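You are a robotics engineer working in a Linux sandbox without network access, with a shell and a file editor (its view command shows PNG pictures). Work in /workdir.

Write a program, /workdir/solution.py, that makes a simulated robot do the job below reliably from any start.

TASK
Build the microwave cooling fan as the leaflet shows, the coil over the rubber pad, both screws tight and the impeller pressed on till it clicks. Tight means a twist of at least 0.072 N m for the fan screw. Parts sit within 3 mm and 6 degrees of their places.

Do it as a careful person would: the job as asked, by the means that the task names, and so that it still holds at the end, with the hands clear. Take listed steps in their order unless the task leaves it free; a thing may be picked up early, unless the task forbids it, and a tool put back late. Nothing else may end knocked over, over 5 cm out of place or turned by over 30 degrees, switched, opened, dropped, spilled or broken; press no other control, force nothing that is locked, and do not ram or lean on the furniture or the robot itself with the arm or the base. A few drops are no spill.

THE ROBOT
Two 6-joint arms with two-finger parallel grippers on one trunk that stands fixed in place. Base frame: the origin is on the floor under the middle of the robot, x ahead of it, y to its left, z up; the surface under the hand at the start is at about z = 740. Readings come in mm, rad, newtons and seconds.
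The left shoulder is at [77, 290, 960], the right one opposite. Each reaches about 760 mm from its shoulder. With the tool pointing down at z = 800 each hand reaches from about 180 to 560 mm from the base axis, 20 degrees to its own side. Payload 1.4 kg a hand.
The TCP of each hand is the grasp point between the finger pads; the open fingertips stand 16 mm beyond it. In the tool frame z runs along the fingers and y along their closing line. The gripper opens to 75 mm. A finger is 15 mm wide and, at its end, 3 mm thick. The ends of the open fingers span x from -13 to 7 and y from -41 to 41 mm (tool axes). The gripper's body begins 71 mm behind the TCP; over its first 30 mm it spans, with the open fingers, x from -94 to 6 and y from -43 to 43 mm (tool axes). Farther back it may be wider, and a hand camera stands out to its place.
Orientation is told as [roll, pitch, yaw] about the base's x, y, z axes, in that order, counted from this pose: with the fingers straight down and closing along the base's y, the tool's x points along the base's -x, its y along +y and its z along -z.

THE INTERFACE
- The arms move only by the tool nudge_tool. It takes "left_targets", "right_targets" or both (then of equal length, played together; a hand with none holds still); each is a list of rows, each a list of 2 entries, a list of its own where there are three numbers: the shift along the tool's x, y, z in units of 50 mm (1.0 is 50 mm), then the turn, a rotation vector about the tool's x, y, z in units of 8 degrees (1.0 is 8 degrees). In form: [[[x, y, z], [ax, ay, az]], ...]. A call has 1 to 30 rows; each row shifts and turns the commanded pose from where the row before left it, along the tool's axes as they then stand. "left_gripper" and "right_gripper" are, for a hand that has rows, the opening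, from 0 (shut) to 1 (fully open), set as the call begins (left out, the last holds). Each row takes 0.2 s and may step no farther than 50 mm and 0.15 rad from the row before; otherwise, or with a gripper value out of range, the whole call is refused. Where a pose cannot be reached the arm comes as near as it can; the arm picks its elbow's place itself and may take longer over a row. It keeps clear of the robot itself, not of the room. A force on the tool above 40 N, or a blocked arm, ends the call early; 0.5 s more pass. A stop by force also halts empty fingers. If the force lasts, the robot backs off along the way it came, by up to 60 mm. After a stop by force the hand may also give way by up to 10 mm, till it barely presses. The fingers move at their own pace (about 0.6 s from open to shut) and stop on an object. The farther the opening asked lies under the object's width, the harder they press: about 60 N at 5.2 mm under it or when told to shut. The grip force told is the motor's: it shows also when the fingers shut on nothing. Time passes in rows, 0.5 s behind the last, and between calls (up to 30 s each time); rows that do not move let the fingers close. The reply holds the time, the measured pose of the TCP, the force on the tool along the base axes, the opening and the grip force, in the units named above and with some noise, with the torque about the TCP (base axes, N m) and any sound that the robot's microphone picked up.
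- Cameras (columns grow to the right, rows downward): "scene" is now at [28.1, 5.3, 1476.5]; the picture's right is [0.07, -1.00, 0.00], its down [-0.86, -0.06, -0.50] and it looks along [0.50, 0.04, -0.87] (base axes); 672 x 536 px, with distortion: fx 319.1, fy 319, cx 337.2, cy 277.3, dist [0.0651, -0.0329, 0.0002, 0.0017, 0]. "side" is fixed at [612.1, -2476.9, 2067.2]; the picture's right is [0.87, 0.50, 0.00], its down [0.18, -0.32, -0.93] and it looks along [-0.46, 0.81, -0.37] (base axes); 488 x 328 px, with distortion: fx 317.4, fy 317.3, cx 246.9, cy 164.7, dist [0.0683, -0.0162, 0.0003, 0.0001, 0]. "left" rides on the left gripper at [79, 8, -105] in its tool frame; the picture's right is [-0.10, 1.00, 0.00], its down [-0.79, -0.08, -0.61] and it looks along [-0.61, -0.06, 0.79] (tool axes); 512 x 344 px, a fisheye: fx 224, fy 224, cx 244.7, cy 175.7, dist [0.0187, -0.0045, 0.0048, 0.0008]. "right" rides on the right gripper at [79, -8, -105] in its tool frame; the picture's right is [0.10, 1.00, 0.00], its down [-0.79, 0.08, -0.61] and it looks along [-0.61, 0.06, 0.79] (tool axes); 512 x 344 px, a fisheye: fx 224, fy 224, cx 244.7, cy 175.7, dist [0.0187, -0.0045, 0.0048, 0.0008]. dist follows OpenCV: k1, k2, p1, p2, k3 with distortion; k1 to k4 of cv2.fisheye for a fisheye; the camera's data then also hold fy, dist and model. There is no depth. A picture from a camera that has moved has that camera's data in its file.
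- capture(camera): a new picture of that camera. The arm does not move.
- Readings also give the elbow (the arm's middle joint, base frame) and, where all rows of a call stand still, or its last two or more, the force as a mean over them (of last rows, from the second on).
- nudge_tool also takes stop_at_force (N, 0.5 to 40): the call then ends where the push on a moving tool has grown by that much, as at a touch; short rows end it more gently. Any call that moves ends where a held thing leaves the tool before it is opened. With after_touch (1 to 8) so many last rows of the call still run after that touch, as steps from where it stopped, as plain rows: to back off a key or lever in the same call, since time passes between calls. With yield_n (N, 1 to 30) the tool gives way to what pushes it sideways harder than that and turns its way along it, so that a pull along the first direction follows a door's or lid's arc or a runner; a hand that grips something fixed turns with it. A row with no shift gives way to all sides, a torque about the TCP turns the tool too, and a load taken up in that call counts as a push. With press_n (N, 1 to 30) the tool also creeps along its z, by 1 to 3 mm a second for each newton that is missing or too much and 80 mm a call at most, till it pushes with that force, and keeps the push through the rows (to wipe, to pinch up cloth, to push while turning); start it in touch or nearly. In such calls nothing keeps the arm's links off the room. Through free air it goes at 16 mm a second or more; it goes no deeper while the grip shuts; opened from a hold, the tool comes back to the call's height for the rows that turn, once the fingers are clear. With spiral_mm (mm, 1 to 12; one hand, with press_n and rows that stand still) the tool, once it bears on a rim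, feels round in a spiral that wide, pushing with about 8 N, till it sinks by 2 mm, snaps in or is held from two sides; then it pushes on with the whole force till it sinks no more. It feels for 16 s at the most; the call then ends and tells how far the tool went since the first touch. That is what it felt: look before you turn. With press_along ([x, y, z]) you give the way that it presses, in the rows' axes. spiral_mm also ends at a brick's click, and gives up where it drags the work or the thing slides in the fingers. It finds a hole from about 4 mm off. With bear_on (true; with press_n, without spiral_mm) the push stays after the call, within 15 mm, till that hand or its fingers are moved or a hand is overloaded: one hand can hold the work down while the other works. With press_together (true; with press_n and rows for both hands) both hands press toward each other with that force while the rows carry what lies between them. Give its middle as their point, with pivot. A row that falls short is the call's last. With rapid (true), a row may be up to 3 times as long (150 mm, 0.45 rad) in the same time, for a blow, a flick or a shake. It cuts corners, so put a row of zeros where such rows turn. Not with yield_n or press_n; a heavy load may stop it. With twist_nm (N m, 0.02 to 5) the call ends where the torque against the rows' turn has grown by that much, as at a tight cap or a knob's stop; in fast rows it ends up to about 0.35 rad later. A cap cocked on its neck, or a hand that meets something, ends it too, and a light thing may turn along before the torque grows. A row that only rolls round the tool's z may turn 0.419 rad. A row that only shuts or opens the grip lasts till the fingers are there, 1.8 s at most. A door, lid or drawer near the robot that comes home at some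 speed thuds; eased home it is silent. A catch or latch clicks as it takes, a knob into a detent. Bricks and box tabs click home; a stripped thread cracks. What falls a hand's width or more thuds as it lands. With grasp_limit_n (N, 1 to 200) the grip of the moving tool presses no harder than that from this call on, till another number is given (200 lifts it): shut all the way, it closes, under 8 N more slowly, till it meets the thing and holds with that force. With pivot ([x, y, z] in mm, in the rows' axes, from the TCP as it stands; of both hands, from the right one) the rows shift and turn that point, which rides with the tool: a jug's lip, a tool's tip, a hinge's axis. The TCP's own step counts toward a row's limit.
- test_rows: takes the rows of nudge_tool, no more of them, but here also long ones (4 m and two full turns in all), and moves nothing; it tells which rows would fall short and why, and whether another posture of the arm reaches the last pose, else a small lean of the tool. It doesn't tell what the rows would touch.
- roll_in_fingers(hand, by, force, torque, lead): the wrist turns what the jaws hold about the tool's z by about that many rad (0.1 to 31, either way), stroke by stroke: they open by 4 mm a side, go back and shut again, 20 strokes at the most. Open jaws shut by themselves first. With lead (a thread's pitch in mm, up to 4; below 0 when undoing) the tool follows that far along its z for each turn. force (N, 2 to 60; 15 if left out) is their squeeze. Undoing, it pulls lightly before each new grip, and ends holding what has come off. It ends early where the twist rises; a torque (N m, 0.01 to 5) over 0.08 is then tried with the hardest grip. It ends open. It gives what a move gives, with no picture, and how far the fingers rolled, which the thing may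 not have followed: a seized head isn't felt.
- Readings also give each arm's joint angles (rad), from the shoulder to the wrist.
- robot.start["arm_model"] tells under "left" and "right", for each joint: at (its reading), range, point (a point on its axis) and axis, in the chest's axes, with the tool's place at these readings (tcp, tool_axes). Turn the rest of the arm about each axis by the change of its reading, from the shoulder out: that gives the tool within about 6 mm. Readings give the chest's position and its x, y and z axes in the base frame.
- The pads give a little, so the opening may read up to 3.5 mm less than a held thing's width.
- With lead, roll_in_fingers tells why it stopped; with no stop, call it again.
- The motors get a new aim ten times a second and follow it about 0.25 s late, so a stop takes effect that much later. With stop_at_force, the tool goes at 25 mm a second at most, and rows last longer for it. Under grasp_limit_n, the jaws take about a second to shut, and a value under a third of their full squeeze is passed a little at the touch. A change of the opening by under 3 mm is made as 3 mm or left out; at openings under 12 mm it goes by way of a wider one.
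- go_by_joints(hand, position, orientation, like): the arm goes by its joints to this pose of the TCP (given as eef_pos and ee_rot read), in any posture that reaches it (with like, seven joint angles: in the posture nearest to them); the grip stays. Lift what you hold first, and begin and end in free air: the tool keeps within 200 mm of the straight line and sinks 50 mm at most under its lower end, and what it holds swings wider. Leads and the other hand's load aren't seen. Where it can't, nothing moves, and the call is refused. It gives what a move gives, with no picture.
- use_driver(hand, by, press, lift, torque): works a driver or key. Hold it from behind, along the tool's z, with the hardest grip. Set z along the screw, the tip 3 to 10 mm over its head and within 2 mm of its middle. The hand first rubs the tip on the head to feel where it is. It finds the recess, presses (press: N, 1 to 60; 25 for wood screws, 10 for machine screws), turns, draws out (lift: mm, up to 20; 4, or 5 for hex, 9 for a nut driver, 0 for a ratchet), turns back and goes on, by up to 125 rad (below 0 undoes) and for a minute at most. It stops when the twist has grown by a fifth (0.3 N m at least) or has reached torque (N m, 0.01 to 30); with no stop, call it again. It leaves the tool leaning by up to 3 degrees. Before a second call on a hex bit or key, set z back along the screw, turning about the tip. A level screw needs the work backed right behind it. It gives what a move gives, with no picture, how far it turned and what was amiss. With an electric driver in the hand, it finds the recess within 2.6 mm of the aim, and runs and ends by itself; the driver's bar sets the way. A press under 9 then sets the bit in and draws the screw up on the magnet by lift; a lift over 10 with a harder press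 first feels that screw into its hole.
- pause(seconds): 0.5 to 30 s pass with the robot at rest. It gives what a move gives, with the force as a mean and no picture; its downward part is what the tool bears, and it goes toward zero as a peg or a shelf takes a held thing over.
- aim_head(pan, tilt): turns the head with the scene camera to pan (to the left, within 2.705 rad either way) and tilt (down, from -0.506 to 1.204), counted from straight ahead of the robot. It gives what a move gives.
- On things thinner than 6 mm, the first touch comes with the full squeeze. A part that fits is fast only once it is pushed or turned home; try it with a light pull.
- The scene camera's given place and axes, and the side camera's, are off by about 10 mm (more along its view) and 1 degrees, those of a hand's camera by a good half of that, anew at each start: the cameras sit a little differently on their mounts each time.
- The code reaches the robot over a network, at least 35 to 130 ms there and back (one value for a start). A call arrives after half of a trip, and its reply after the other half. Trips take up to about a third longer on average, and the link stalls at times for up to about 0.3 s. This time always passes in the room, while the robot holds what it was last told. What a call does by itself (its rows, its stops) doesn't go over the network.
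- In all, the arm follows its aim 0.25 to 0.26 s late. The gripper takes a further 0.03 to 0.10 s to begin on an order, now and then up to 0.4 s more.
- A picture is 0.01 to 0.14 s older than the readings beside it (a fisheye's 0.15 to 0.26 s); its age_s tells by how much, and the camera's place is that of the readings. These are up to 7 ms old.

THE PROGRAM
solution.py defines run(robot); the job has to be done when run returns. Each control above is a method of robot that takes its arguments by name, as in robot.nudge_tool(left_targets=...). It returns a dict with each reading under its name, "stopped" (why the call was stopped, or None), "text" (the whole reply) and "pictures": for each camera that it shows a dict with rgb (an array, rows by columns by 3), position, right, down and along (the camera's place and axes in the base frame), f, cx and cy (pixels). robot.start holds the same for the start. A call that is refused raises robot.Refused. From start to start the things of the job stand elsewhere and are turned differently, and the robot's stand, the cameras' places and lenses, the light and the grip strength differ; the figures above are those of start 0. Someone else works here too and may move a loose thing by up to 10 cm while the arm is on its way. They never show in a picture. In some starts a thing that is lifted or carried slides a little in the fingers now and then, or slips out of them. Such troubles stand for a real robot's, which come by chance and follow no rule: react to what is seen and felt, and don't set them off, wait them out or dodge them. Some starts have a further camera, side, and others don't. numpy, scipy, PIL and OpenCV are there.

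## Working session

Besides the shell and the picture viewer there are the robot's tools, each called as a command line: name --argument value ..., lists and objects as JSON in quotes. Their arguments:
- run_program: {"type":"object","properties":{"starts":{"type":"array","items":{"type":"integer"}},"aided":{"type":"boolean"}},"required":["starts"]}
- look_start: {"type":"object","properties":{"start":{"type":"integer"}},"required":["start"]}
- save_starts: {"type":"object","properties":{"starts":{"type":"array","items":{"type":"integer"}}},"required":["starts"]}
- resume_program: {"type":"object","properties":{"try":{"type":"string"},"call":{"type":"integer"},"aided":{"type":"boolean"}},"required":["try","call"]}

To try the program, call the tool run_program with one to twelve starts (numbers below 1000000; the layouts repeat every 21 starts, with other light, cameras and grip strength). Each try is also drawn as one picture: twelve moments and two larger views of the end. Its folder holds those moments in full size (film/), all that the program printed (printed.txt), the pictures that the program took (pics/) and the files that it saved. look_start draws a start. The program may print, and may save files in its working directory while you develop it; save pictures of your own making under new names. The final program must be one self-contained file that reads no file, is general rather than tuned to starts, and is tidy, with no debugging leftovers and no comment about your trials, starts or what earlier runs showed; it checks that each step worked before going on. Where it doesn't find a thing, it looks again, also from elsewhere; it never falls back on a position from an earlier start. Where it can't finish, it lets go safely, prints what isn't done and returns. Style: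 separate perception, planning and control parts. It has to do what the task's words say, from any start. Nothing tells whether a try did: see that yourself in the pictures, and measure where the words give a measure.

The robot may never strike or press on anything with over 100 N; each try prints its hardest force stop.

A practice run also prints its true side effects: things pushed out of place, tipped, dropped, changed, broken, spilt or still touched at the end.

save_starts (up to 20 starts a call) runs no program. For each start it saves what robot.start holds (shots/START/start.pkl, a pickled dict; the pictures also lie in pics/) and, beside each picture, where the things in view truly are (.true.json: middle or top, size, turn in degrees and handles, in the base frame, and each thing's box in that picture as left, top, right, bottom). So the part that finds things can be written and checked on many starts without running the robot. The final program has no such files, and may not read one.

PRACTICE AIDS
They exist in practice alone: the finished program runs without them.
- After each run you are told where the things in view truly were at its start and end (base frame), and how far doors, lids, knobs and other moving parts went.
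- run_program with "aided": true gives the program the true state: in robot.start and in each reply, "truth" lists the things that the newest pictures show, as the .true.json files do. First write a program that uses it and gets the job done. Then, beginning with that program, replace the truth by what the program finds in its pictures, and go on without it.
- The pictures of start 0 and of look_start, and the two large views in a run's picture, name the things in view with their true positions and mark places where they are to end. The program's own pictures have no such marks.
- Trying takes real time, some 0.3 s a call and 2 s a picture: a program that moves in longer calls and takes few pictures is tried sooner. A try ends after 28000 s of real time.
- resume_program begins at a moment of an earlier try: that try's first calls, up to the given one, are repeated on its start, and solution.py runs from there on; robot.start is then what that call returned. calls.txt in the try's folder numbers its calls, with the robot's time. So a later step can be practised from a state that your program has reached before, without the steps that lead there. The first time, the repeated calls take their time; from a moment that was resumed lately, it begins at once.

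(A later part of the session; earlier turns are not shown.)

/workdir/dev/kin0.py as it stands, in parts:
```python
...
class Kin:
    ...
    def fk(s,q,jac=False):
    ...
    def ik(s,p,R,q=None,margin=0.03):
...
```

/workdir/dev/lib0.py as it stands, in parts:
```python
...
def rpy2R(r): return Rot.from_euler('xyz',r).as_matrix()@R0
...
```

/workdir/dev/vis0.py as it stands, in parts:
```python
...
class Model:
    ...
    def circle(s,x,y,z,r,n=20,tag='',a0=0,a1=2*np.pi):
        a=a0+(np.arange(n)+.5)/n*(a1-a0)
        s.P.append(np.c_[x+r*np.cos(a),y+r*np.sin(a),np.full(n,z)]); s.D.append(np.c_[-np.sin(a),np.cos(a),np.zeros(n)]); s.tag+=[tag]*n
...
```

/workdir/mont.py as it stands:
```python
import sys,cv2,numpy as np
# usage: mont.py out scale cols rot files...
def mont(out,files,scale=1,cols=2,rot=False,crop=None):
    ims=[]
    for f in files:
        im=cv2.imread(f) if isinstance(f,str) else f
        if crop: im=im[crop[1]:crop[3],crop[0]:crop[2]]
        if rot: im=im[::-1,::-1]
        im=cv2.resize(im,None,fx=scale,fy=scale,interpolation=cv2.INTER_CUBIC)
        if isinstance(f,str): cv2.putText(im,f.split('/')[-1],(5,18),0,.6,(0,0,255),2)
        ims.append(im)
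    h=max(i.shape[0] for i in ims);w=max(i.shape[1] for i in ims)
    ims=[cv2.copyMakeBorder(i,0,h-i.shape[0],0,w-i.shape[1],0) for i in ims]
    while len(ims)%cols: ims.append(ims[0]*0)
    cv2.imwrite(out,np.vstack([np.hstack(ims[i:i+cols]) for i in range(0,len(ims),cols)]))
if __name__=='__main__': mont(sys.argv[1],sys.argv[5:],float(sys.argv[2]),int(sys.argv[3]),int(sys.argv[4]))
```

run_program --starts '[0,7]'

```text
start 0: the program ran to its end; ended at 241 s after 167 calls; force stops 0; side effects: none; picture: runs/007_start0/film.png
truly, at the start (base frame, mm): fan base middle [529.0, -91.0, 776.0], turned 88.0 degrees; rubber grommet middle [321.0, -45.0, 745.0], turned 178.0 degrees; brass spacer middle [433.0, -152.0, 745.0], turned -34.0 degrees; brass spacer middle [373.0, 146.0, 745.0], turned -84.0 degrees; rubber grommet middle [701.0, 143.0, 745.0], turned 179.0 degrees; brass spacer middle [384.0, -315.0, 745.0], turned 168.0 degrees; brass spacer middle [383.0, 16.0, 745.0], turned 168.0 degrees; flat bearing bridge middle [427.0, -80.0, 744.0], turned 115.0 degrees; fan rotor middle [355.0, -276.0, 781.0], turned -178.0 degrees; fan stator middle [508.0, 253.0, 754.0], turned 85.0 degrees; blue bearing bridge middle [346.0, -117.0, 746.0], turned 45.0 degrees; thrust collar middle [601.0, -213.0, 745.0], turned 164.0 degrees; fan impeller middle [564.0, -348.0, 753.0], turned -85.0 degrees; stator rest middle [496.0, 160.0, 745.0], turned -90.0 degrees; fan screw block middle [442.0, -350.0, 748.0], turned -90.0 degrees; rotor block middle [552.0, 40.0, 749.0], turned -90.0 degrees
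truly, at the end (base frame, mm): fan base middle [529.0, -91.0, 776.0], turned 88.0 degrees; rubber grommet middle [321.0, -45.0, 745.0], turned 178.0 degrees; brass spacer middle [433.0, -152.0, 745.0], turned -34.0 degrees; brass spacer middle [373.0, 146.0, 745.0], turned -84.0 degrees; rubber grommet middle [701.0, 143.0, 745.0], turned 179.0 degrees; brass spacer middle [384.0, -315.0, 745.0], turned 168.0 degrees; brass spacer middle [383.0, 16.0, 745.0], turned 168.0 degrees; flat bearing bridge middle [427.0, -80.0, 744.0], turned 115.0 degrees; fan rotor middle [355.0, -276.0, 781.0], turned -178.0 degrees; fan stator middle [508.0, 253.0, 754.0], turned 85.0 degrees; blue bearing bridge middle [346.0, -117.0, 746.0], turned 45.0 degrees; thrust collar middle [601.0, -213.0, 745.0], turned 164.0 degrees; fan impeller middle [564.0, -348.0, 753.0], turned -85.0 degrees; fan screw middle [538.0, -202.0, 744.0], turned -9.0 degrees; fan screw block middle [442.0, -350.0, 748.0], turned -90.0 degrees; green screwdriver middle [525.0, -462.0, 755.0], turned -18.0 degrees

start 7: the program ran to its end; ended at 238 s after 167 calls; force stops 0; side effects: none; picture: runs/007_start7/film.png
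truly, at the start (base frame, mm): fan base middle [488.0, -106.0, 776.0], turned 95.0 degrees; rubber grommet middle [518.0, -244.0, 745.0], turned -116.0 degrees; brass spacer middle [474.0, 84.0, 745.0], turned -84.0 degrees; rubber grommet middle [390.0, -90.0, 745.0], turned 137.0 degrees; brass spacer middle [308.0, 100.0, 745.0], turned 110.0 degrees; brass spacer middle [430.0, -273.0, 745.0], turned 56.0 degrees; flat bearing bridge middle [614.0, -100.0, 744.0], turned 164.0 degrees; fan rotor middle [389.0, -204.0, 781.0], turned 107.0 degrees; fan stator middle [323.0, 206.0, 754.0], turned 168.0 degrees; blue bearing bridge middle [380.0, -364.0, 746.0], turned 80.0 degrees; thrust collar middle [298.0, -20.0, 745.0], turned 127.0 degrees; fan impeller middle [569.0, -339.0, 753.0], turned -153.0 degrees; fan screw middle [470.0, -247.0, 744.0], turned 169.0 degrees; fan screw middle [321.0, -337.0, 743.0], turned -110.0 degrees; stator rest middle [496.0, 160.0, 745.0], turned -90.0 degrees; rotor block middle [552.0, 40.0, 749.0], turned -90.0 degrees
truly, at the end (base frame, mm): fan base middle [488.0, -106.0, 776.0], turned 95.0 degrees; rubber grommet middle [518.0, -244.0, 745.0], turned -116.0 degrees; brass spacer middle [474.0, 84.0, 745.0], turned -84.0 degrees; brass spacer middle [614.0, 47.0, 745.0], turned 127.0 degrees; rubber grommet middle [390.0, -90.0, 745.0], turned 137.0 degrees; brass spacer middle [308.0, 100.0, 745.0], turned 110.0 degrees; brass spacer middle [430.0, -273.0, 745.0], turned 56.0 degrees; flat bearing bridge middle [614.0, -100.0, 744.0], turned 164.0 degrees; fan rotor middle [389.0, -204.0, 781.0], turned 107.0 degrees; fan stator middle [323.0, 206.0, 754.0], turned 168.0 degrees; blue bearing bridge middle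 [380.0, -364.0, 746.0], turned 80.0 degrees; thrust collar middle [298.0, -20.0, 745.0], turned 127.0 degrees; fan impeller middle [569.0, -339.0, 753.0], turned -153.0 degrees; fan screw middle [470.0, -247.0, 744.0], turned 169.0 degrees; fan screw middle [321.0, -337.0, 743.0], turned -110.0 degrees; fan screw block middle [442.0, -350.0, 748.0], turned -90.0 degrees
```

```bash
cd /workdir; cat > t.py <<'E'
import pickle,numpy as np,cv2
np.set_printoptions(precision=1,suppress=True,linewidth=170)
im=np.full((900,1800,3),255,np.uint8)
cols=[(255,0,0),(0,160,0),(0,0,255),(0,0,0)];ci=0
D=np.array([6,30,22,22,16,16.]);sg=np.array([1,1,-1,1,1,1.])
for s in(0,7):
  O=pickle.load(open(f'runs/007_start{s}/out.pkl','rb'))
  for h in('left','right'):
    print(s,h)
    for tag in('ramp','ramp2','dither','dither2'):
        e=np.array([o[2][h]-o[1][-1] for o in O if o[0]==tag]); print('  ',tag.ljust(8),e.mean(0),e.std(0))
    for j in range(6):
        X=j*300
        for tag,Y in(('up',0),('down',200)):
            m=np.array([o[2][h][j] for o in O if o[0]==tag])*sg[j]; m=abs(m-m[0])
            cv2.polylines(im,[np.array([(X+10+i*11,Y+190-int(v*4)) for i,v in enumerate(m)])],False,cols[ci])
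        for tag,Y in(('pulse',520),('pulse2',780)):
            I=[i for i,o in enumerate(O) if o[0]==tag]
            for k,i in enumerate(I):
                e=(O[i][1][0][j]-O[i-1][2][h][j])*sg[j]; d=(O[i][2][h][j]-O[i-1][2][h][j])*sg[j]
                cv2.circle(im,(int(X+150+e/D[j]*45),int(Y-d*4)),2,cols[ci],-1)
    ci+=1
cv2.imwrite('v/a.png',im)
E
python3 t.py
```

```text
0 left
   ramp     [ -9.8 -23.4  19.4 -22.7 -20.6 -19. ] [1.6 3.5 6.  3.4 1.7 1.7]
   ramp2    [-4.1  2.7  2.9 -3.4 -6.2 -1.9] [0.8 2.  4.5 4.1 2.  1.1]
   dither   [-1.5 11.2  0.7  0.8  1.1 -0.2] [1.2 3.3 3.3 3.1 3.1 1.6]
   dither2  [-2.5  8.1  4.5 -2.1 -0.4 -2.5] [1.2 2.8 6.7 4.3 1.3 2. ]
0 right
   ramp     [ -7.8 -22.3  28.1 -28.  -17.4 -16.2] [2.1 2.9 5.6 3.4 2.4 2.4]
   ramp2    [ -1.3   2.1  12.  -11.1  -3.1  -1.3] [1.5 3.1 3.4 1.4 1.4 1.8]
   dither   [ 1.1  6.7  9.2 -3.9  3.5  1.2] [1.1 2.3 3.  2.7 1.9 1.9]
   dither2  [ 0.1 -0.3 11.7 -5.5 -1.4 -1.5] [0.9 2.5 3.3 2.4 0.9 1.4]
7 left
   ramp     [ -8.1 -25.7  19.8 -24.2 -22.5 -14. ] [2.4 5.  7.8 4.  2.4 2.2]
   ramp2    [-4.7  4.7 -4.4  0.1 -7.7  1.9] [2.  3.6 7.4 4.3 2.2 1.8]
   dither   [-1.5 13.6 -1.8 -0.8 -2.   1.8] [ 1.8  5.2 11.   5.   2.8  1.8]
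   dither2  [-3.5 14.6 -2.1  2.  -1.9 -0.6] [ 1.4  3.  10.1  5.9  1.1  2.1]
7 right
   ramp     [ -9.2 -21.9  19.1 -26.6 -22.3 -16.6] [1.4 3.1 4.7 3.8 1.8 2. ]
   ramp2    [-1.5  2.3  2.5 -9.4 -5.9  0.8] [1.4 2.1 3.7 2.6 1.8 1.5]
   dither   [ 2.9  8.5  4.8 -1.   1.6  4.8] [2.3 1.9 4.1 3.  3.1 1.5]
   dither2  [ 2.2  7.9  5.3 -0.9  1.   2.4] [2.  2.9 7.5 3.3 1.  1.9]
```

View /workdir/v/a.png

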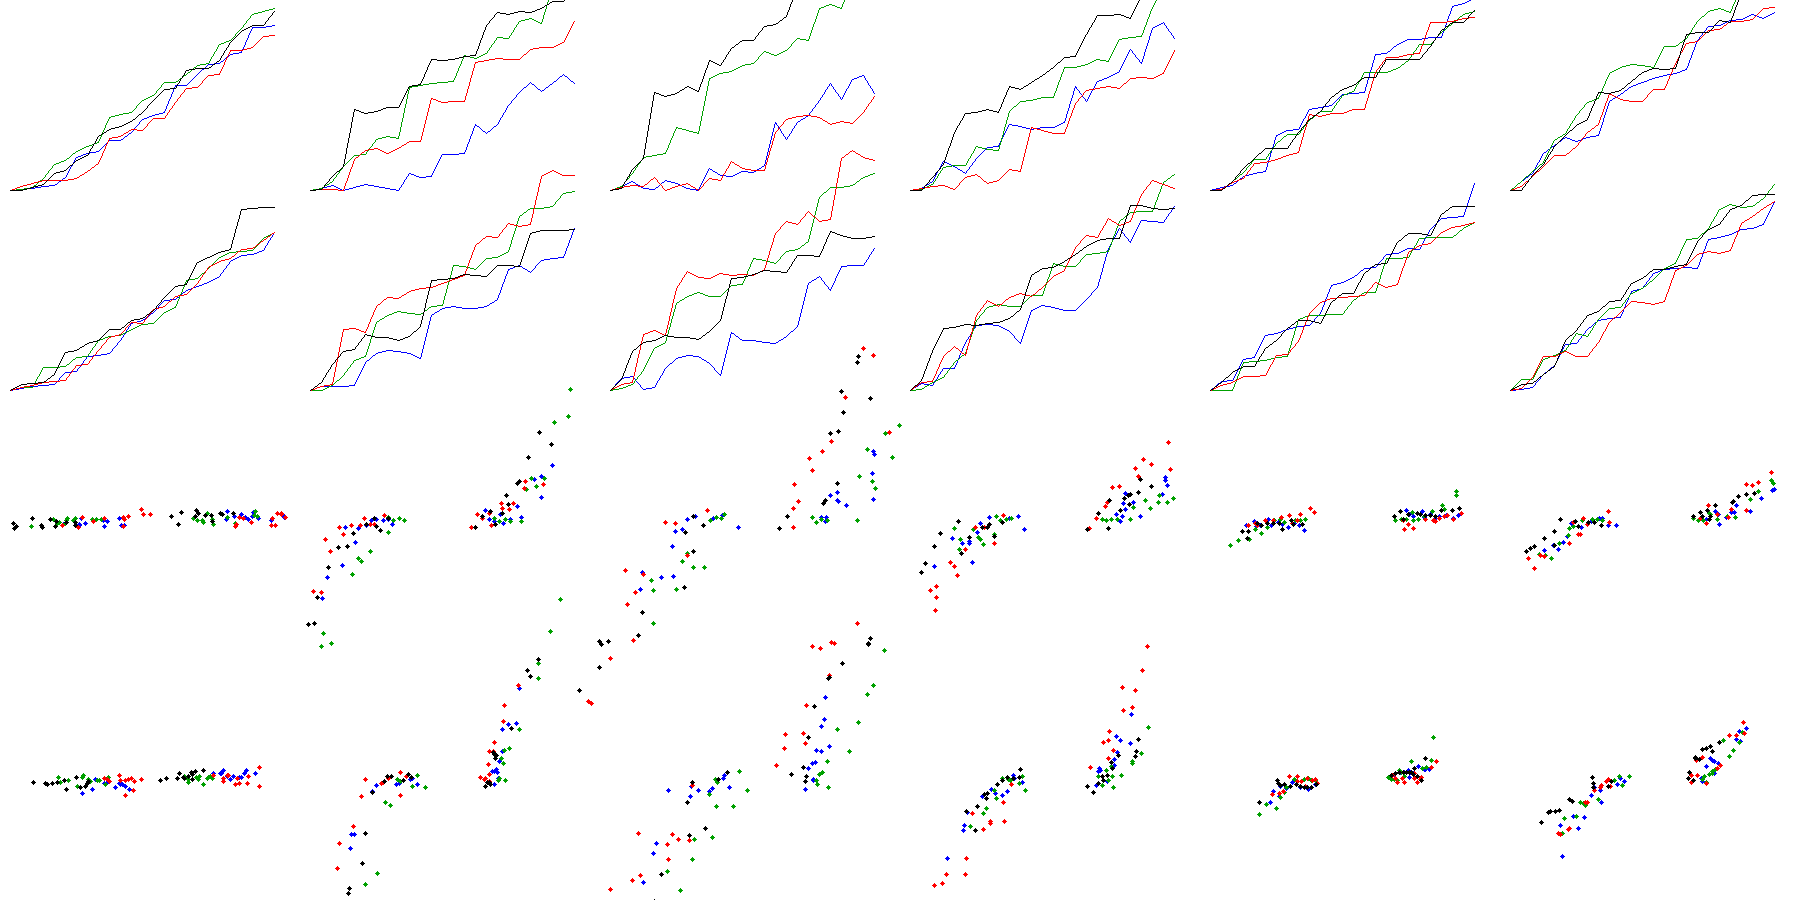

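```bash
cd /workdir; cat > t.py <<'E'
exec(open('dev/calib.py').read())
np.set_printoptions(precision=1,suppress=True,linewidth=170)
for s in(0,7):
  O=pickle.load(open(f'runs/007_start{s}/out.pkl','rb')); st=pickle.load(open(f'shots/{s}/start.pkl','rb'))
  for h,p,r in(('left',[540,330,890],-.3),('right',[420,-330,890],0)):
    K=Kin(st,h); q0=K.ik(np.array(p,float),rpy2R([0,r,0]))[0]; Jm=K.fk(q0,True)[2]
    print(s,h,'ik vs joint reading std',np.std([o[2][h]-o[3][h] for o in O],0),np.mean([o[2][h]-o[3][h] for o in O],0))
    for tag in('ramp','ramp2','dither','dither2'):
        e=np.array([Jm[:3]@(o[2][h]-o[1][-1])*1e-3 for o in O if o[0]==tag]); print('  ',tag.ljust(8),e.mean(0),e.std(0))
    if s==0:
        for o in [o for o in O if o[0]=='up'][:18]: print(o[1][-1][0],o[2][h],o[3][h],Jm[:3]@o[2][h]*1e-3)
E
python3 t.py
```

```text
0 left ik vs joint reading std [0.7 1.1 1.8 1.6 0.9 0.9] [ 0.1 -0.1  0.8 -0.6 -0.1  0.3]
   ramp     [2.  2.2 6. ] [0.9 1.  0.9]
   ramp2    [-0.2  1.  -1.9] [0.6 0.4 1.1]
   dither   [-1.2  0.9 -5.4] [0.4 0.4 1.1]
   dither2  [-1.3  1.2 -4.9] [0.9 0.6 1.7]
2.0 [ -2.6  -9.9   6.5 -14.  -20.9 -17.3] [ -2.7 -11.    9.  -14.  -21.1 -16.6] [ 2.5 -1.3  3.2]
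4.0 [ -2.2 -10.5   7.5 -14.5 -20.2 -15. ] [ -1.7 -11.    9.  -16.  -20.1 -14.6] [ 2.4 -1.5  3.2]
6.0 [ -1.9 -11.2   8.9 -16.3 -19.5 -12.9] [ -1.7 -11.    9.  -16.  -20.1 -12.6] [ 2.5 -1.6  3.2]
8.0 [ -1.6 -10.    5.7  -6.6 -17.3  -8.1] [ -1.7 -11.    7.   -9.  -16.1  -7.6] [ 0.9 -1.7  3.2]
10.0 [ -1.3 -10.8   6.8  -7.9 -16.7  -5.9] [ -1.7 -11.    7.   -9.  -16.1  -5.6] [ 1.  -1.8  3.3]
12.0 [  0.8 -11.5   9.1  -9.6 -16.   -3.9] [  0.3 -11.    9.   -9.  -16.1  -4.6] [ 0.9 -2.8  3. ]
14.0 [  5.7 -11.1   8.4  -5.9  -7.1  -4.9] [ 5.3 -9.   7.  -3.  -7.1 -4.6] [ 0.2 -3.7  2.9]
16.0 [  6.7 -10.4   7.   -3.2  -5.7  -4. ] [ 7.3 -9.   5.  -2.  -4.1 -4.6] [-0.1 -4.   2.9]
18.0 [  7.3 -10.    6.4  -3.   -5.5  -3.4] [ 7.3 -9.   5.  -2.  -4.1 -2.6] [ 0.  -4.3  2.9]
20.0 [10.1 -5.4  0.8  2.7 -0.6  4.9] [11.3 -6.  -0.   4.  -0.1  4.4] [-0.2 -5.2  2.2]
22.0 [10.1 -6.4  2.5  2.  -0.   6.8] [11.3 -6.   2.   4.  -0.1  6.4] [-0.4 -5.2  2.2]
24.0 [12.  -6.1  2.8  1.4  0.5  8.7] [12.3 -6.   2.   4.   0.9  8.4] [-0.3 -6.1  2. ]
26.0 [15.3 -0.7  1.7  1.9  3.2  9.8] [14.3  1.  -2.   5.   2.9  9.4] [-0.4 -7.3 -0.2]
28.0 [16.4 -0.8  1.9  1.8  3.5 10.8] [16.3  1.  -2.   5.   2.9  9.4] [-0.4 -7.8 -0.2]
30.0 [17.  -0.6  0.2  3.2  3.7 11.4] [16.3  1.  -2.   5.   2.9  9.4] [-0.3 -8.1  0.1]
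32.0 [ 23.8   6.8 -10.6  12.2  13.2  12.1] [23.3  6.  -9.  11.  11.9 11.4] [-0.1 -9.8 -0.5]
34.0 [23.8  4.4 -6.4  8.3 13.4 13.1] [23.3  6.  -9.  11.  13.9 13.4] [-0.1 -9.8 -0.5]
36.0 [ 26.4   6.8 -10.7  13.3  15.7  20.3] [ 26.3   6.  -11.   12.   14.9  20.4] [ -0.3 -11.   -0.5]
0 right ik vs joint reading std [0.7 0.9 1.1 1.1 0.8 0.9] [-0.2  0.1  0.3 -0.4 -0.1 -0.4]
   ramp     [-0.  -0.6  0.6] [0.8 0.6 0.6]
   ramp2    [-1.   0.1 -3.6] [0.9 0.6 0.5]
   dither   [-2.2  0.  -4.3] [0.7 0.4 0.7]
   dither2  [-2.1  0.4 -2.5] [0.7 0.3 0.9]
2.0 [ -3.1 -26.2  30.3 -23.9 -12.9 -19.1] [ -2.5 -26.6  29.3 -24.4 -11.8 -18.5] [-1.3  0.3  1.7]
4.0 [ -2.7 -25.5  29.2 -23.6 -12.9 -16.7] [ -2.5 -24.6  29.3 -24.4 -11.8 -16.5] [-1.1  0.5  1.7]
6.0 [ -2.2 -24.   26.  -22.2 -10.6 -14.3] [ -2.5 -22.6  24.3 -20.4 -10.8 -14.5] [-0.6  0.4  1.9]
8.0 [ -0.  -20.1  21.9 -18.1  -8.3 -12.1] [ -0.5 -21.6  22.3 -19.4  -8.8 -11.5] [-0.6  0.9  1.6]
10.0 [  3.5 -17.4  21.5 -17.6  -5.1  -6.5] [  2.5 -17.6  21.3 -19.4  -4.8  -5.5] [-0.7  1.9  0.8]
12.0 [  4.4 -17.1  21.  -17.5  -5.1  -4.6] [  4.5 -17.6  21.3 -17.4  -3.8  -4.5] [-0.6  2.3  0.8]
14.0 [  6.8 -13.5  14.4 -12.9  -0.9  -0.2] [  8.5 -15.6  16.3 -13.4   0.2   1.5] [0.  2.6 1.1]
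16.0 [  8.1 -12.7  15.1 -13.4   1.1   3.1] [  8.5 -14.6  16.3 -13.4   2.2   2.5] [-0.1  2.9  0.7]
18.0 [  9.1 -13.2  15.9 -13.7   1.1   4.1] [  9.5 -12.6  16.3 -13.4   2.2   2.5] [-0.2  3.3  0.7]
20.0 [15.2 -0.3  2.1 -4.2  4.8 10.2] [15.5 -0.6  0.3 -3.4  5.2 11.5] [ 0.8  5.1 -0.5]
22.0 [15.9  0.2  0.9 -1.6  7.  11.9] [16.5 -0.6  0.3 -1.4  7.2 11.5] [ 0.5  5.1 -0.3]
24.0 [16.4  0.5  0.4 -1.4  7.  12.4] [16.5 -0.6  0.3 -1.4  7.2 13.5] [ 0.6  5.3 -0.3]
26.0 [19.4  1.  -1.1 -0.6 11.  12.4] [20.5 -0.6  0.3 -1.4 10.2 13.5] [ 0.8  5.7 -0.1]
28.0 [20.8  1.2 -1.5 -0.5 12.  11.8] [20.5  1.4  0.3 -1.4 12.2 13.5] [ 0.9  6.  -0.1]
30.0 [24.   7.7 -4.6  7.  16.6 17. ] [23.5  6.4 -3.7  7.6 16.2 16.5] [-0.3  6.7 -1.3]
32.0 [24.   6.8 -3.7  6.9 16.6 17. ] [23.5  6.4 -4.7  8.6 16.2 16.5] [-0.5  6.7 -1.2]
34.0 [26.   8.2 -4.9  7.8 16.6 19. ] [25.5  8.4 -4.7  7.6 16.2 20.5] [-0.4  7.5 -1.4]
36.0 [28.3 12.2 -7.9  8.8 17.7 23.3] [29.5 11.4 -8.7  8.6 19.2 23.5] [-0.   8.3 -2.1]
7 left ik vs joint reading std [0.6 1.  1.7 1.4 0.9 0.9] [-0.5  0.1 -0.7  0.7 -0.3 -0.6]
   ramp     [2.5 1.  7. ] [1.2 1.2 1.7]
   ramp2    [ 0.7  1.  -1. ] [1.1 0.9 1.7]
   dither   [-0.3  0.3 -5.8] [1.6 1.1 1.8]
   dither2  [-1.   1.3 -6.2] [1.5 0.6 2.4]
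7 right ik vs joint reading std [0.7 1.  1.2 1.2 0.7 0.8] [ 0.5 -0.3 -0.5  0.6  0.   0.5]
   ramp     [ 2.3 -0.5  2.4] [0.6 0.6 0.7]
   ramp2    [ 1.4  0.4 -1.7] [0.6 0.4 0.5]
   dither   [-1.7  1.1 -3.9] [1.2 0.9 0.8]
   dither2  [-1.8  0.9 -3.8] [1.8 0.7 1.3]
```

```bash
cd /workdir; mkdir -p src
cat > src/00_head.py <<'E'
"""Builds the microwave cooling fan from the parts scattered on the bench.

Lengths are in mm and angles in rad. A pose is a 4x4 matrix.
"""
import itertools
from dataclasses import dataclass, field

import cv2
import numpy as np
from scipy.spatial.transform import Rotation

cv2.setNumThreads(1)

TABLE_Z = 740.0
SIDES = ("left", "right")
UP = np.array([0.0, 0.0, 1.0])


class Failed(Exception):
    """A step did not work; the message says what was seen or felt."""


# ======================================================================
# Geometry
# ======================================================================

def pose(rotation=None, position=None):
    out = np.eye(4)
    if rotation is not None:
        out[:3, :3] = rotation
    if position is not None:
        out[:3, 3] = position
    return out


def shift(x, y, z):
    return pose(position=(x, y, z))


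def moved(frame, step):
    """The frame shifted by a step given in the axes of its parent."""
    return pose(position=step) @ frame


def inverse(frame):
    return pose(frame[:3, :3].T, -frame[:3, :3].T @ frame[:3, 3])


def apply(frame, points):
    return np.asarray(points, float) @ frame[:3, :3].T + frame[:3, 3]


def rotation(vector):
    return cv2.Rodrigues(np.asarray(vector, float))[0]


def rotation_vector(matrix):
    return Rotation.from_matrix(matrix).as_rotvec()


def from_twist(twist):
    return pose(rotation(twist[3:]), twist[:3])


def to_twist(frame):
    return np.r_[frame[:3, 3], rotation_vector(frame[:3, :3])]


def turn(axis, angle):
    """Poses turned about the x, y or z axis (0, 1, 2), one for each angle."""
    angle = np.asarray(angle, float)
    i, j = (axis + 1) % 3, (axis + 2) % 3
    out = np.tile(np.eye(4), angle.shape + (1, 1))
    out[..., i, i] = out[..., j, j] = np.cos(angle)
    out[..., j, i] = np.sin(angle)
    out[..., i, j] = -np.sin(angle)
    return out


def planar(x, y, yaw=0.0, z=TABLE_Z):
    return shift(x, y, z) @ turn(2, yaw)


def heading(frame):
    return np.arctan2(frame[1, 0], frame[0, 0])


def lean(frame):
    return np.arccos(np.clip(frame[2, 2], -1, 1))


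def unit(vectors):
    return vectors / np.maximum(norm(vectors)[..., None], 1e-12)


def norm(vectors):
    return np.linalg.norm(vectors, axis=-1)


def wrap(angle, period=2 * np.pi):
    return (angle + period / 2) % period - period / 2


def blend(start, end, share):
    turned = rotation_vector(start[:3, :3].T @ end[:3, :3])
    return pose(start[:3, :3] @ rotation(turned * share),
                start[:3, 3] + share * (end[:3, 3] - start[:3, 3]))


TOOL_DOWN = pose(np.diag([-1.0, 1.0, -1.0]))


def tool_pose(position, yaw=0.0, pitch=0.0):
    """A tool pointing down. Yaw 0 has the camera on the -x side; a negative pitch lowers it."""
    return shift(*position) @ turn(2, yaw) @ turn(1, pitch) @ TOOL_DOWN


E
cat > src/10_kin.py <<'E'
# ======================================================================
# Kinematics
# ======================================================================

class Kinematics:
    """One arm. The left arm's angles are mirrored so that both arms share the formulas."""

    SHOULDER = 20.0
    UPPER = 264.0
    FORE = np.array([245.0, 60.0])
    WRIST = 74.0
    HAND = np.array([44.0, 0.0, 166.3])
    REAL_JOINTS = [0, 1, 3, 4, 5, 6]

    def __init__(self, side, start):
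        self.sign = np.array([-1, 1, 1, 1, -1, -1] if side == "left" else [1] * 6)
        self.root = np.array([60.0, 300.0 if side == "left" else -300.0, 960.0])
        limits = np.array(start["arm_model"][side]["range"])[self.REAL_JOINTS]
        self.mirror_at = np.array([0, 0, 0, 0, np.pi if side == "left" else 0, 0])
        self.limits = np.sort(self.own_angles(limits.T).T, axis=1)

    def own_angles(self, angles):
        return self.mirror_at + self.sign * angles

    def frames(self, q):
        """The frame after each joint, and the tool's."""
        q = np.moveaxis(np.asarray(q, float), -1, 0)
        right_angle = np.pi / 2
        out = [shift(*self.root) @ turn(2, q[0])]
        out.append(out[-1] @ shift(self.SHOULDER, 0, 0) @ turn(1, q[1]))
        out.append(out[-1] @ shift(0, 0, self.UPPER) @ turn(1, q[2] - right_angle))
        out.append(out[-1] @ shift(self.FORE[0], 0, self.FORE[1]) @ turn(1, q[3] - right_angle))
        out.append(out[-1] @ shift(0, 0, -self.WRIST) @ turn(0, right_angle - q[4]))
        out.append(out[-1] @ turn(2, -q[5]))
        out.append(out[-1] @ TOOL_DOWN @ shift(*self.HAND))
        return out

    def forward(self, q):
        return self.frames(q)[-1]

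    def jacobian(self, q, point=None):
        """How a point of the hand (rows 0 to 2) and the hand's turn (3 to 5) follow each joint."""
        frames = self.frames(q)
        point = frames[-1][..., :3, 3] if point is None else point
        axes = np.stack([sign * frame[..., :3, column] for frame, column, sign
                         in zip(frames, (2, 1, 1, 1, 0, 2), (1, 1, 1, 1, -1, -1))], -2)
        arms = np.stack([point - frame[..., :3, 3] for frame in frames[:6]], -2)
        return np.swapaxes(np.concatenate([np.cross(axes, arms), axes], -1), -1, -2)

    def solve(self, tools):
        """The joint angles for tool poses, and how far (rad) each stays inside the limits."""
        axes = tools[..., :3, :3]
        wrist = tools[..., :3, 3] - axes @ self.HAND - self.root
        swing = np.arctan2(wrist[..., 1], wrist[..., 0])
        local = turn(2, -swing)[..., :3, :3] @ axes @ TOOL_DOWN[:3, :3]
        pitch = np.arctan2(local[..., 0, 2], local[..., 2, 2])
        sideways = np.arcsin(np.clip(-local[..., 1, 2], -1, 1))
        roll = np.arctan2(local[..., 1, 0], local[..., 1, 1])
        out = np.hypot(wrist[..., 0], wrist[..., 1]) - self.SHOULDER + self.WRIST * np.sin(pitch)
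        up = wrist[..., 2] + self.WRIST * np.cos(pitch)
        fore = norm(self.FORE)
        cosine = (out ** 2 + up ** 2 - self.UPPER ** 2 - fore ** 2) / (2 * self.UPPER * fore)
        bend = np.arccos(np.clip(cosine, -1, 1))
        shoulder = np.arctan2(out, up) - np.arctan2(fore * np.sin(bend), self.UPPER + fore * np.cos(bend))
        elbow = bend + np.arctan2(self.FORE[1], self.FORE[0])
        q = np.stack([swing, shoulder, elbow, pitch - shoulder - elbow + np.pi,
                      np.pi / 2 - sideways, -roll], -1)
        inside = np.minimum(q - self.limits[:, 0], self.limits[:, 1] - q).min(-1)
        return q, np.minimum(inside, np.where(cosine < 1, bend / 3, 1 - cosine))

    def gravity_torques(self, q):
        """Rough torque (N m) of the arm's weight on each joint."""
        frames = self.frames(q)
        at = [frame[..., :3, 3] for frame in frames]
        hand = (frames[6] @ np.array([-35.0, 0.0, -80.0, 1.0]))[..., :3]
        masses = ((1.47, (at[1] + at[2]) / 2, 2), (0.98, (at[2] + at[3]) / 2, 3),
                  (0.47, at[4], 4), (1.1, 0.35 * at[4] + 0.65 * hand, 6))
        torques = 0.0
        for mass, point, joints in masses:
            torques = torques - 9.81e-3 * mass * self.jacobian(q, point)[..., 2, :] * (np.arange(6) < joints)
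        return torques


E
cat > t.py <<'E'
exec(open('src/00_head.py').read()+open('src/10_kin.py').read())
import pickle
np.set_printoptions(precision=3,suppress=True,linewidth=170)
for s,h in((0,'right'),(11,'left')):
    L=pickle.load(open(f'runs/006_start{s}/log.pkl','rb')); K=Kinematics(h,L[0]['reply']); print(K.limits.T)
    E=[];E2=[]
    for e in L:
        r=e['reply']
        if h+'_joint angles' not in r: continue
        q=K.own_angles(np.array(r[h+'_joint angles'])[K.REAL_JOINTS]); M=pose(Rotation.from_euler('xyz',r[h+'_ee_rot']).as_matrix(),r[h+'_eef_pos'])@TOOL_DOWN
        E.append(to_twist(inverse(M)@K.forward(q))); E2.append(K.solve(M)[0]-q)
    print(np.mean(E,0),np.std(E,0),np.mean(E2,0),np.std(E2,0)); print(K.gravity_torques(q), K.solve(M))
    Jm=K.jacobian(q); print(np.abs(Jm[:3]-np.array([(K.forward(q+np.eye(6)[i]*1e-6)-K.forward(q))[:3,3]*1e6 for i in range(6)]).T).max())
    print((np.array(E2)[40:]).std(0)*1e3, np.array(E)[40:].std(0)*[1,1,1,1e3,1e3,1e3])
E
python3 t.py
```

```text
[[-2.583 -1.536  0.035 -1.536  0.035 -2.059]
 [ 3.019  2.059  3.054  1.536  3.107  2.059]]
[-0.097 -0.007 -0.037 -0.    -0.     0.   ] [0.318 0.313 0.263 0.001 0.001 0.001] [ 0. -0.  0. -0.  0. -0.] [0.001 0.001 0.002 0.002 0.001 0.001]
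[ 0.    10.994  5.481  0.46  -0.006  0.001] (array([ 0.418,  0.705,  1.279,  0.855,  1.581, -0.007]), np.float64(0.3463195563564862))
0.00021471011748985802
[0.646 1.097 1.512 1.372 0.448 0.872] [0.307 0.303 0.247 0.447 1.321 0.933]
[[-3.019 -1.536  0.035 -1.536  0.035 -2.059]
 [ 2.583  2.059  3.054  1.536  3.107  2.059]]
[-0.044  0.027 -0.011  0.    -0.     0.   ] [0.281 0.27  0.3   0.001 0.001 0.001] [-0.  0.  0.  0. -0. -0.] [0.001 0.001 0.001 0.001 0.001 0.001]
[ 0.    11.034  5.489  0.46  -0.002  0.   ] (array([-0.598,  0.71 ,  1.264,  0.865,  1.574,  0.001]), np.float64(0.3414202318419897))
0.00019413663153500238
[0.603 0.971 1.384 1.18  0.894 0.885] [0.294 0.259 0.341 0.831 1.181 0.912]
```

```bash
cd /workdir && ls && cat src/00_head.py src/10_kin.py
```

```text
c1.pkl
c2.pkl
c3.pkl
dev
lay.py
mont.py
pics
runs
shots
solution.py
src
start0
t.py
v
"""Builds the microwave cooling fan from the parts scattered on the bench.

Lengths are in mm and angles in rad. A pose is a 4x4 matrix.
"""
import itertools
from dataclasses import dataclass, field

import cv2
import numpy as np
from scipy.spatial.transform import Rotation

cv2.setNumThreads(1)

TABLE_Z = 740.0
SIDES = ("left", "right")
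UP = np.array([0.0, 0.0, 1.0])


class Failed(Exception):
    """A step did not work; the message says what was seen or felt."""


# ======================================================================
# Geometry
# ======================================================================

def pose(rotation=None, position=None):
    out = np.eye(4)
    if rotation is not None:
        out[:3, :3] = rotation
    if position is not None:
        out[:3, 3] = position
    return out


def shift(x, y, z):
    return pose(position=(x, y, z))


def moved(frame, step):
    """The frame shifted by a step given in the axes of its parent."""
    return pose(position=step) @ frame


def inverse(frame):
    return pose(frame[:3, :3].T, -frame[:3, :3].T @ frame[:3, 3])


def apply(frame, points):
    return np.asarray(points, float) @ frame[:3, :3].T + frame[:3, 3]


def rotation(vector):
    return cv2.Rodrigues(np.asarray(vector, float))[0]


def rotation_vector(matrix):
    return Rotation.from_matrix(matrix).as_rotvec()


def from_twist(twist):
    return pose(rotation(twist[3:]), twist[:3])


def to_twist(frame):
    return np.r_[frame[:3, 3], rotation_vector(frame[:3, :3])]


def turn(axis, angle):
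    """Poses turned about the x, y or z axis (0, 1, 2), one for each angle."""
    angle = np.asarray(angle, float)
    i, j = (axis + 1) % 3, (axis + 2) % 3
    out = np.tile(np.eye(4), angle.shape + (1, 1))
    out[..., i, i] = out[..., j, j] = np.cos(angle)
    out[..., j, i] = np.sin(angle)
    out[..., i, j] = -np.sin(angle)
    return out


def planar(x, y, yaw=0.0, z=TABLE_Z):
    return shift(x, y, z) @ turn(2, yaw)


def heading(frame):
    return np.arctan2(frame[1, 0], frame[0, 0])


def lean(frame):
    return np.arccos(np.clip(frame[2, 2], -1, 1))


def unit(vectors):
    return vectors / np.maximum(norm(vectors)[..., None], 1e-12)


def norm(vectors):
    return np.linalg.norm(vectors, axis=-1)


def wrap(angle, period=2 * np.pi):
    return (angle + period / 2) % period - period / 2


def blend(start, end, share):
    turned = rotation_vector(start[:3, :3].T @ end[:3, :3])
    return pose(start[:3, :3] @ rotation(turned * share),
                start[:3, 3] + share * (end[:3, 3] - start[:3, 3]))


TOOL_DOWN = pose(np.diag([-1.0, 1.0, -1.0]))


def tool_pose(position, yaw=0.0, pitch=0.0):
    """A tool pointing down. Yaw 0 has the camera on the -x side; a negative pitch lowers it."""
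    return shift(*position) @ turn(2, yaw) @ turn(1, pitch) @ TOOL_DOWN


# ======================================================================
# Kinematics
# ======================================================================

class Kinematics:
    """One arm. The left arm's angles are mirrored so that both arms share the formulas."""

    SHOULDER = 20.0
    UPPER = 264.0
    FORE = np.array([245.0, 60.0])
    WRIST = 74.0
    HAND = np.array([44.0, 0.0, 166.3])
    REAL_JOINTS = [0, 1, 3, 4, 5, 6]

    def __init__(self, side, start):
        self.sign = np.array([-1, 1, 1, 1, -1, -1] if side == "left" else [1] * 6)
        self.root = np.array([60.0, 300.0 if side == "left" else -300.0, 960.0])
        limits = np.array(start["arm_model"][side]["range"])[self.REAL_JOINTS]
        self.mirror_at = np.array([0, 0, 0, 0, np.pi if side == "left" else 0, 0])
        self.limits = np.sort(self.own_angles(limits.T).T, axis=1)

    def own_angles(self, angles):
        return self.mirror_at + self.sign * angles

    def frames(self, q):
        """The frame after each joint, and the tool's."""
        q = np.moveaxis(np.asarray(q, float), -1, 0)
        right_angle = np.pi / 2
        out = [shift(*self.root) @ turn(2, q[0])]
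        out.append(out[-1] @ shift(self.SHOULDER, 0, 0) @ turn(1, q[1]))
        out.append(out[-1] @ shift(0, 0, self.UPPER) @ turn(1, q[2] - right_angle))
        out.append(out[-1] @ shift(self.FORE[0], 0, self.FORE[1]) @ turn(1, q[3] - right_angle))
        out.append(out[-1] @ shift(0, 0, -self.WRIST) @ turn(0, right_angle - q[4]))
        out.append(out[-1] @ turn(2, -q[5]))
        out.append(out[-1] @ TOOL_DOWN @ shift(*self.HAND))
        return out

    def forward(self, q):
        return self.frames(q)[-1]

    def jacobian(self, q, point=None):
        """How a point of the hand (rows 0 to 2) and the hand's turn (3 to 5) follow each joint."""
        frames = self.frames(q)
        point = frames[-1][..., :3, 3] if point is None else point
        axes = np.stack([sign * frame[..., :3, column] for frame, column, sign
                         in zip(frames, (2, 1, 1, 1, 0, 2), (1, 1, 1, 1, -1, -1))], -2)
        arms = np.stack([point - frame[..., :3, 3] for frame in frames[:6]], -2)
        return np.swapaxes(np.concatenate([np.cross(axes, arms), axes], -1), -1, -2)

    def solve(self, tools):
        """The joint angles for tool poses, and how far (rad) each stays inside the limits."""
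        axes = tools[..., :3, :3]
        wrist = tools[..., :3, 3] - axes @ self.HAND - self.root
        swing = np.arctan2(wrist[..., 1], wrist[..., 0])
        local = turn(2, -swing)[..., :3, :3] @ axes @ TOOL_DOWN[:3, :3]
        pitch = np.arctan2(local[..., 0, 2], local[..., 2, 2])
        sideways = np.arcsin(np.clip(-local[..., 1, 2], -1, 1))
        roll = np.arctan2(local[..., 1, 0], local[..., 1, 1])
        out = np.hypot(wrist[..., 0], wrist[..., 1]) - self.SHOULDER + self.WRIST * np.sin(pitch)
        up = wrist[..., 2] + self.WRIST * np.cos(pitch)
        fore = norm(self.FORE)
        cosine = (out ** 2 + up ** 2 - self.UPPER ** 2 - fore ** 2) / (2 * self.UPPER * fore)
        bend = np.arccos(np.clip(cosine, -1, 1))
        shoulder = np.arctan2(out, up) - np.arctan2(fore * np.sin(bend), self.UPPER + fore * np.cos(bend))
        elbow = bend + np.arctan2(self.FORE[1], self.FORE[0])
        q = np.stack([swing, shoulder, elbow, pitch - shoulder - elbow + np.pi,
                      np.pi / 2 - sideways, -roll], -1)
        inside = np.minimum(q - self.limits[:, 0], self.limits[:, 1] - q).min(-1)
        return q, np.minimum(inside, np.where(cosine < 1, bend / 3, 1 - cosine))

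    def gravity_torques(self, q):
        """Rough torque (N m) of the arm's weight on each joint."""
        frames = self.frames(q)
        at = [frame[..., :3, 3] for frame in frames]
        hand = (frames[6] @ np.array([-35.0, 0.0, -80.0, 1.0]))[..., :3]
        masses = ((1.47, (at[1] + at[2]) / 2, 2), (0.98, (at[2] + at[3]) / 2, 3),
                  (0.47, at[4], 4), (1.1, 0.35 * at[4] + 0.65 * hand, 6))
        torques = 0.0
        for mass, point, joints in masses:
            torques = torques - 9.81e-3 * mass * self.jacobian(q, point)[..., 2, :] * (np.arange(6) < joints)
        return torques
```

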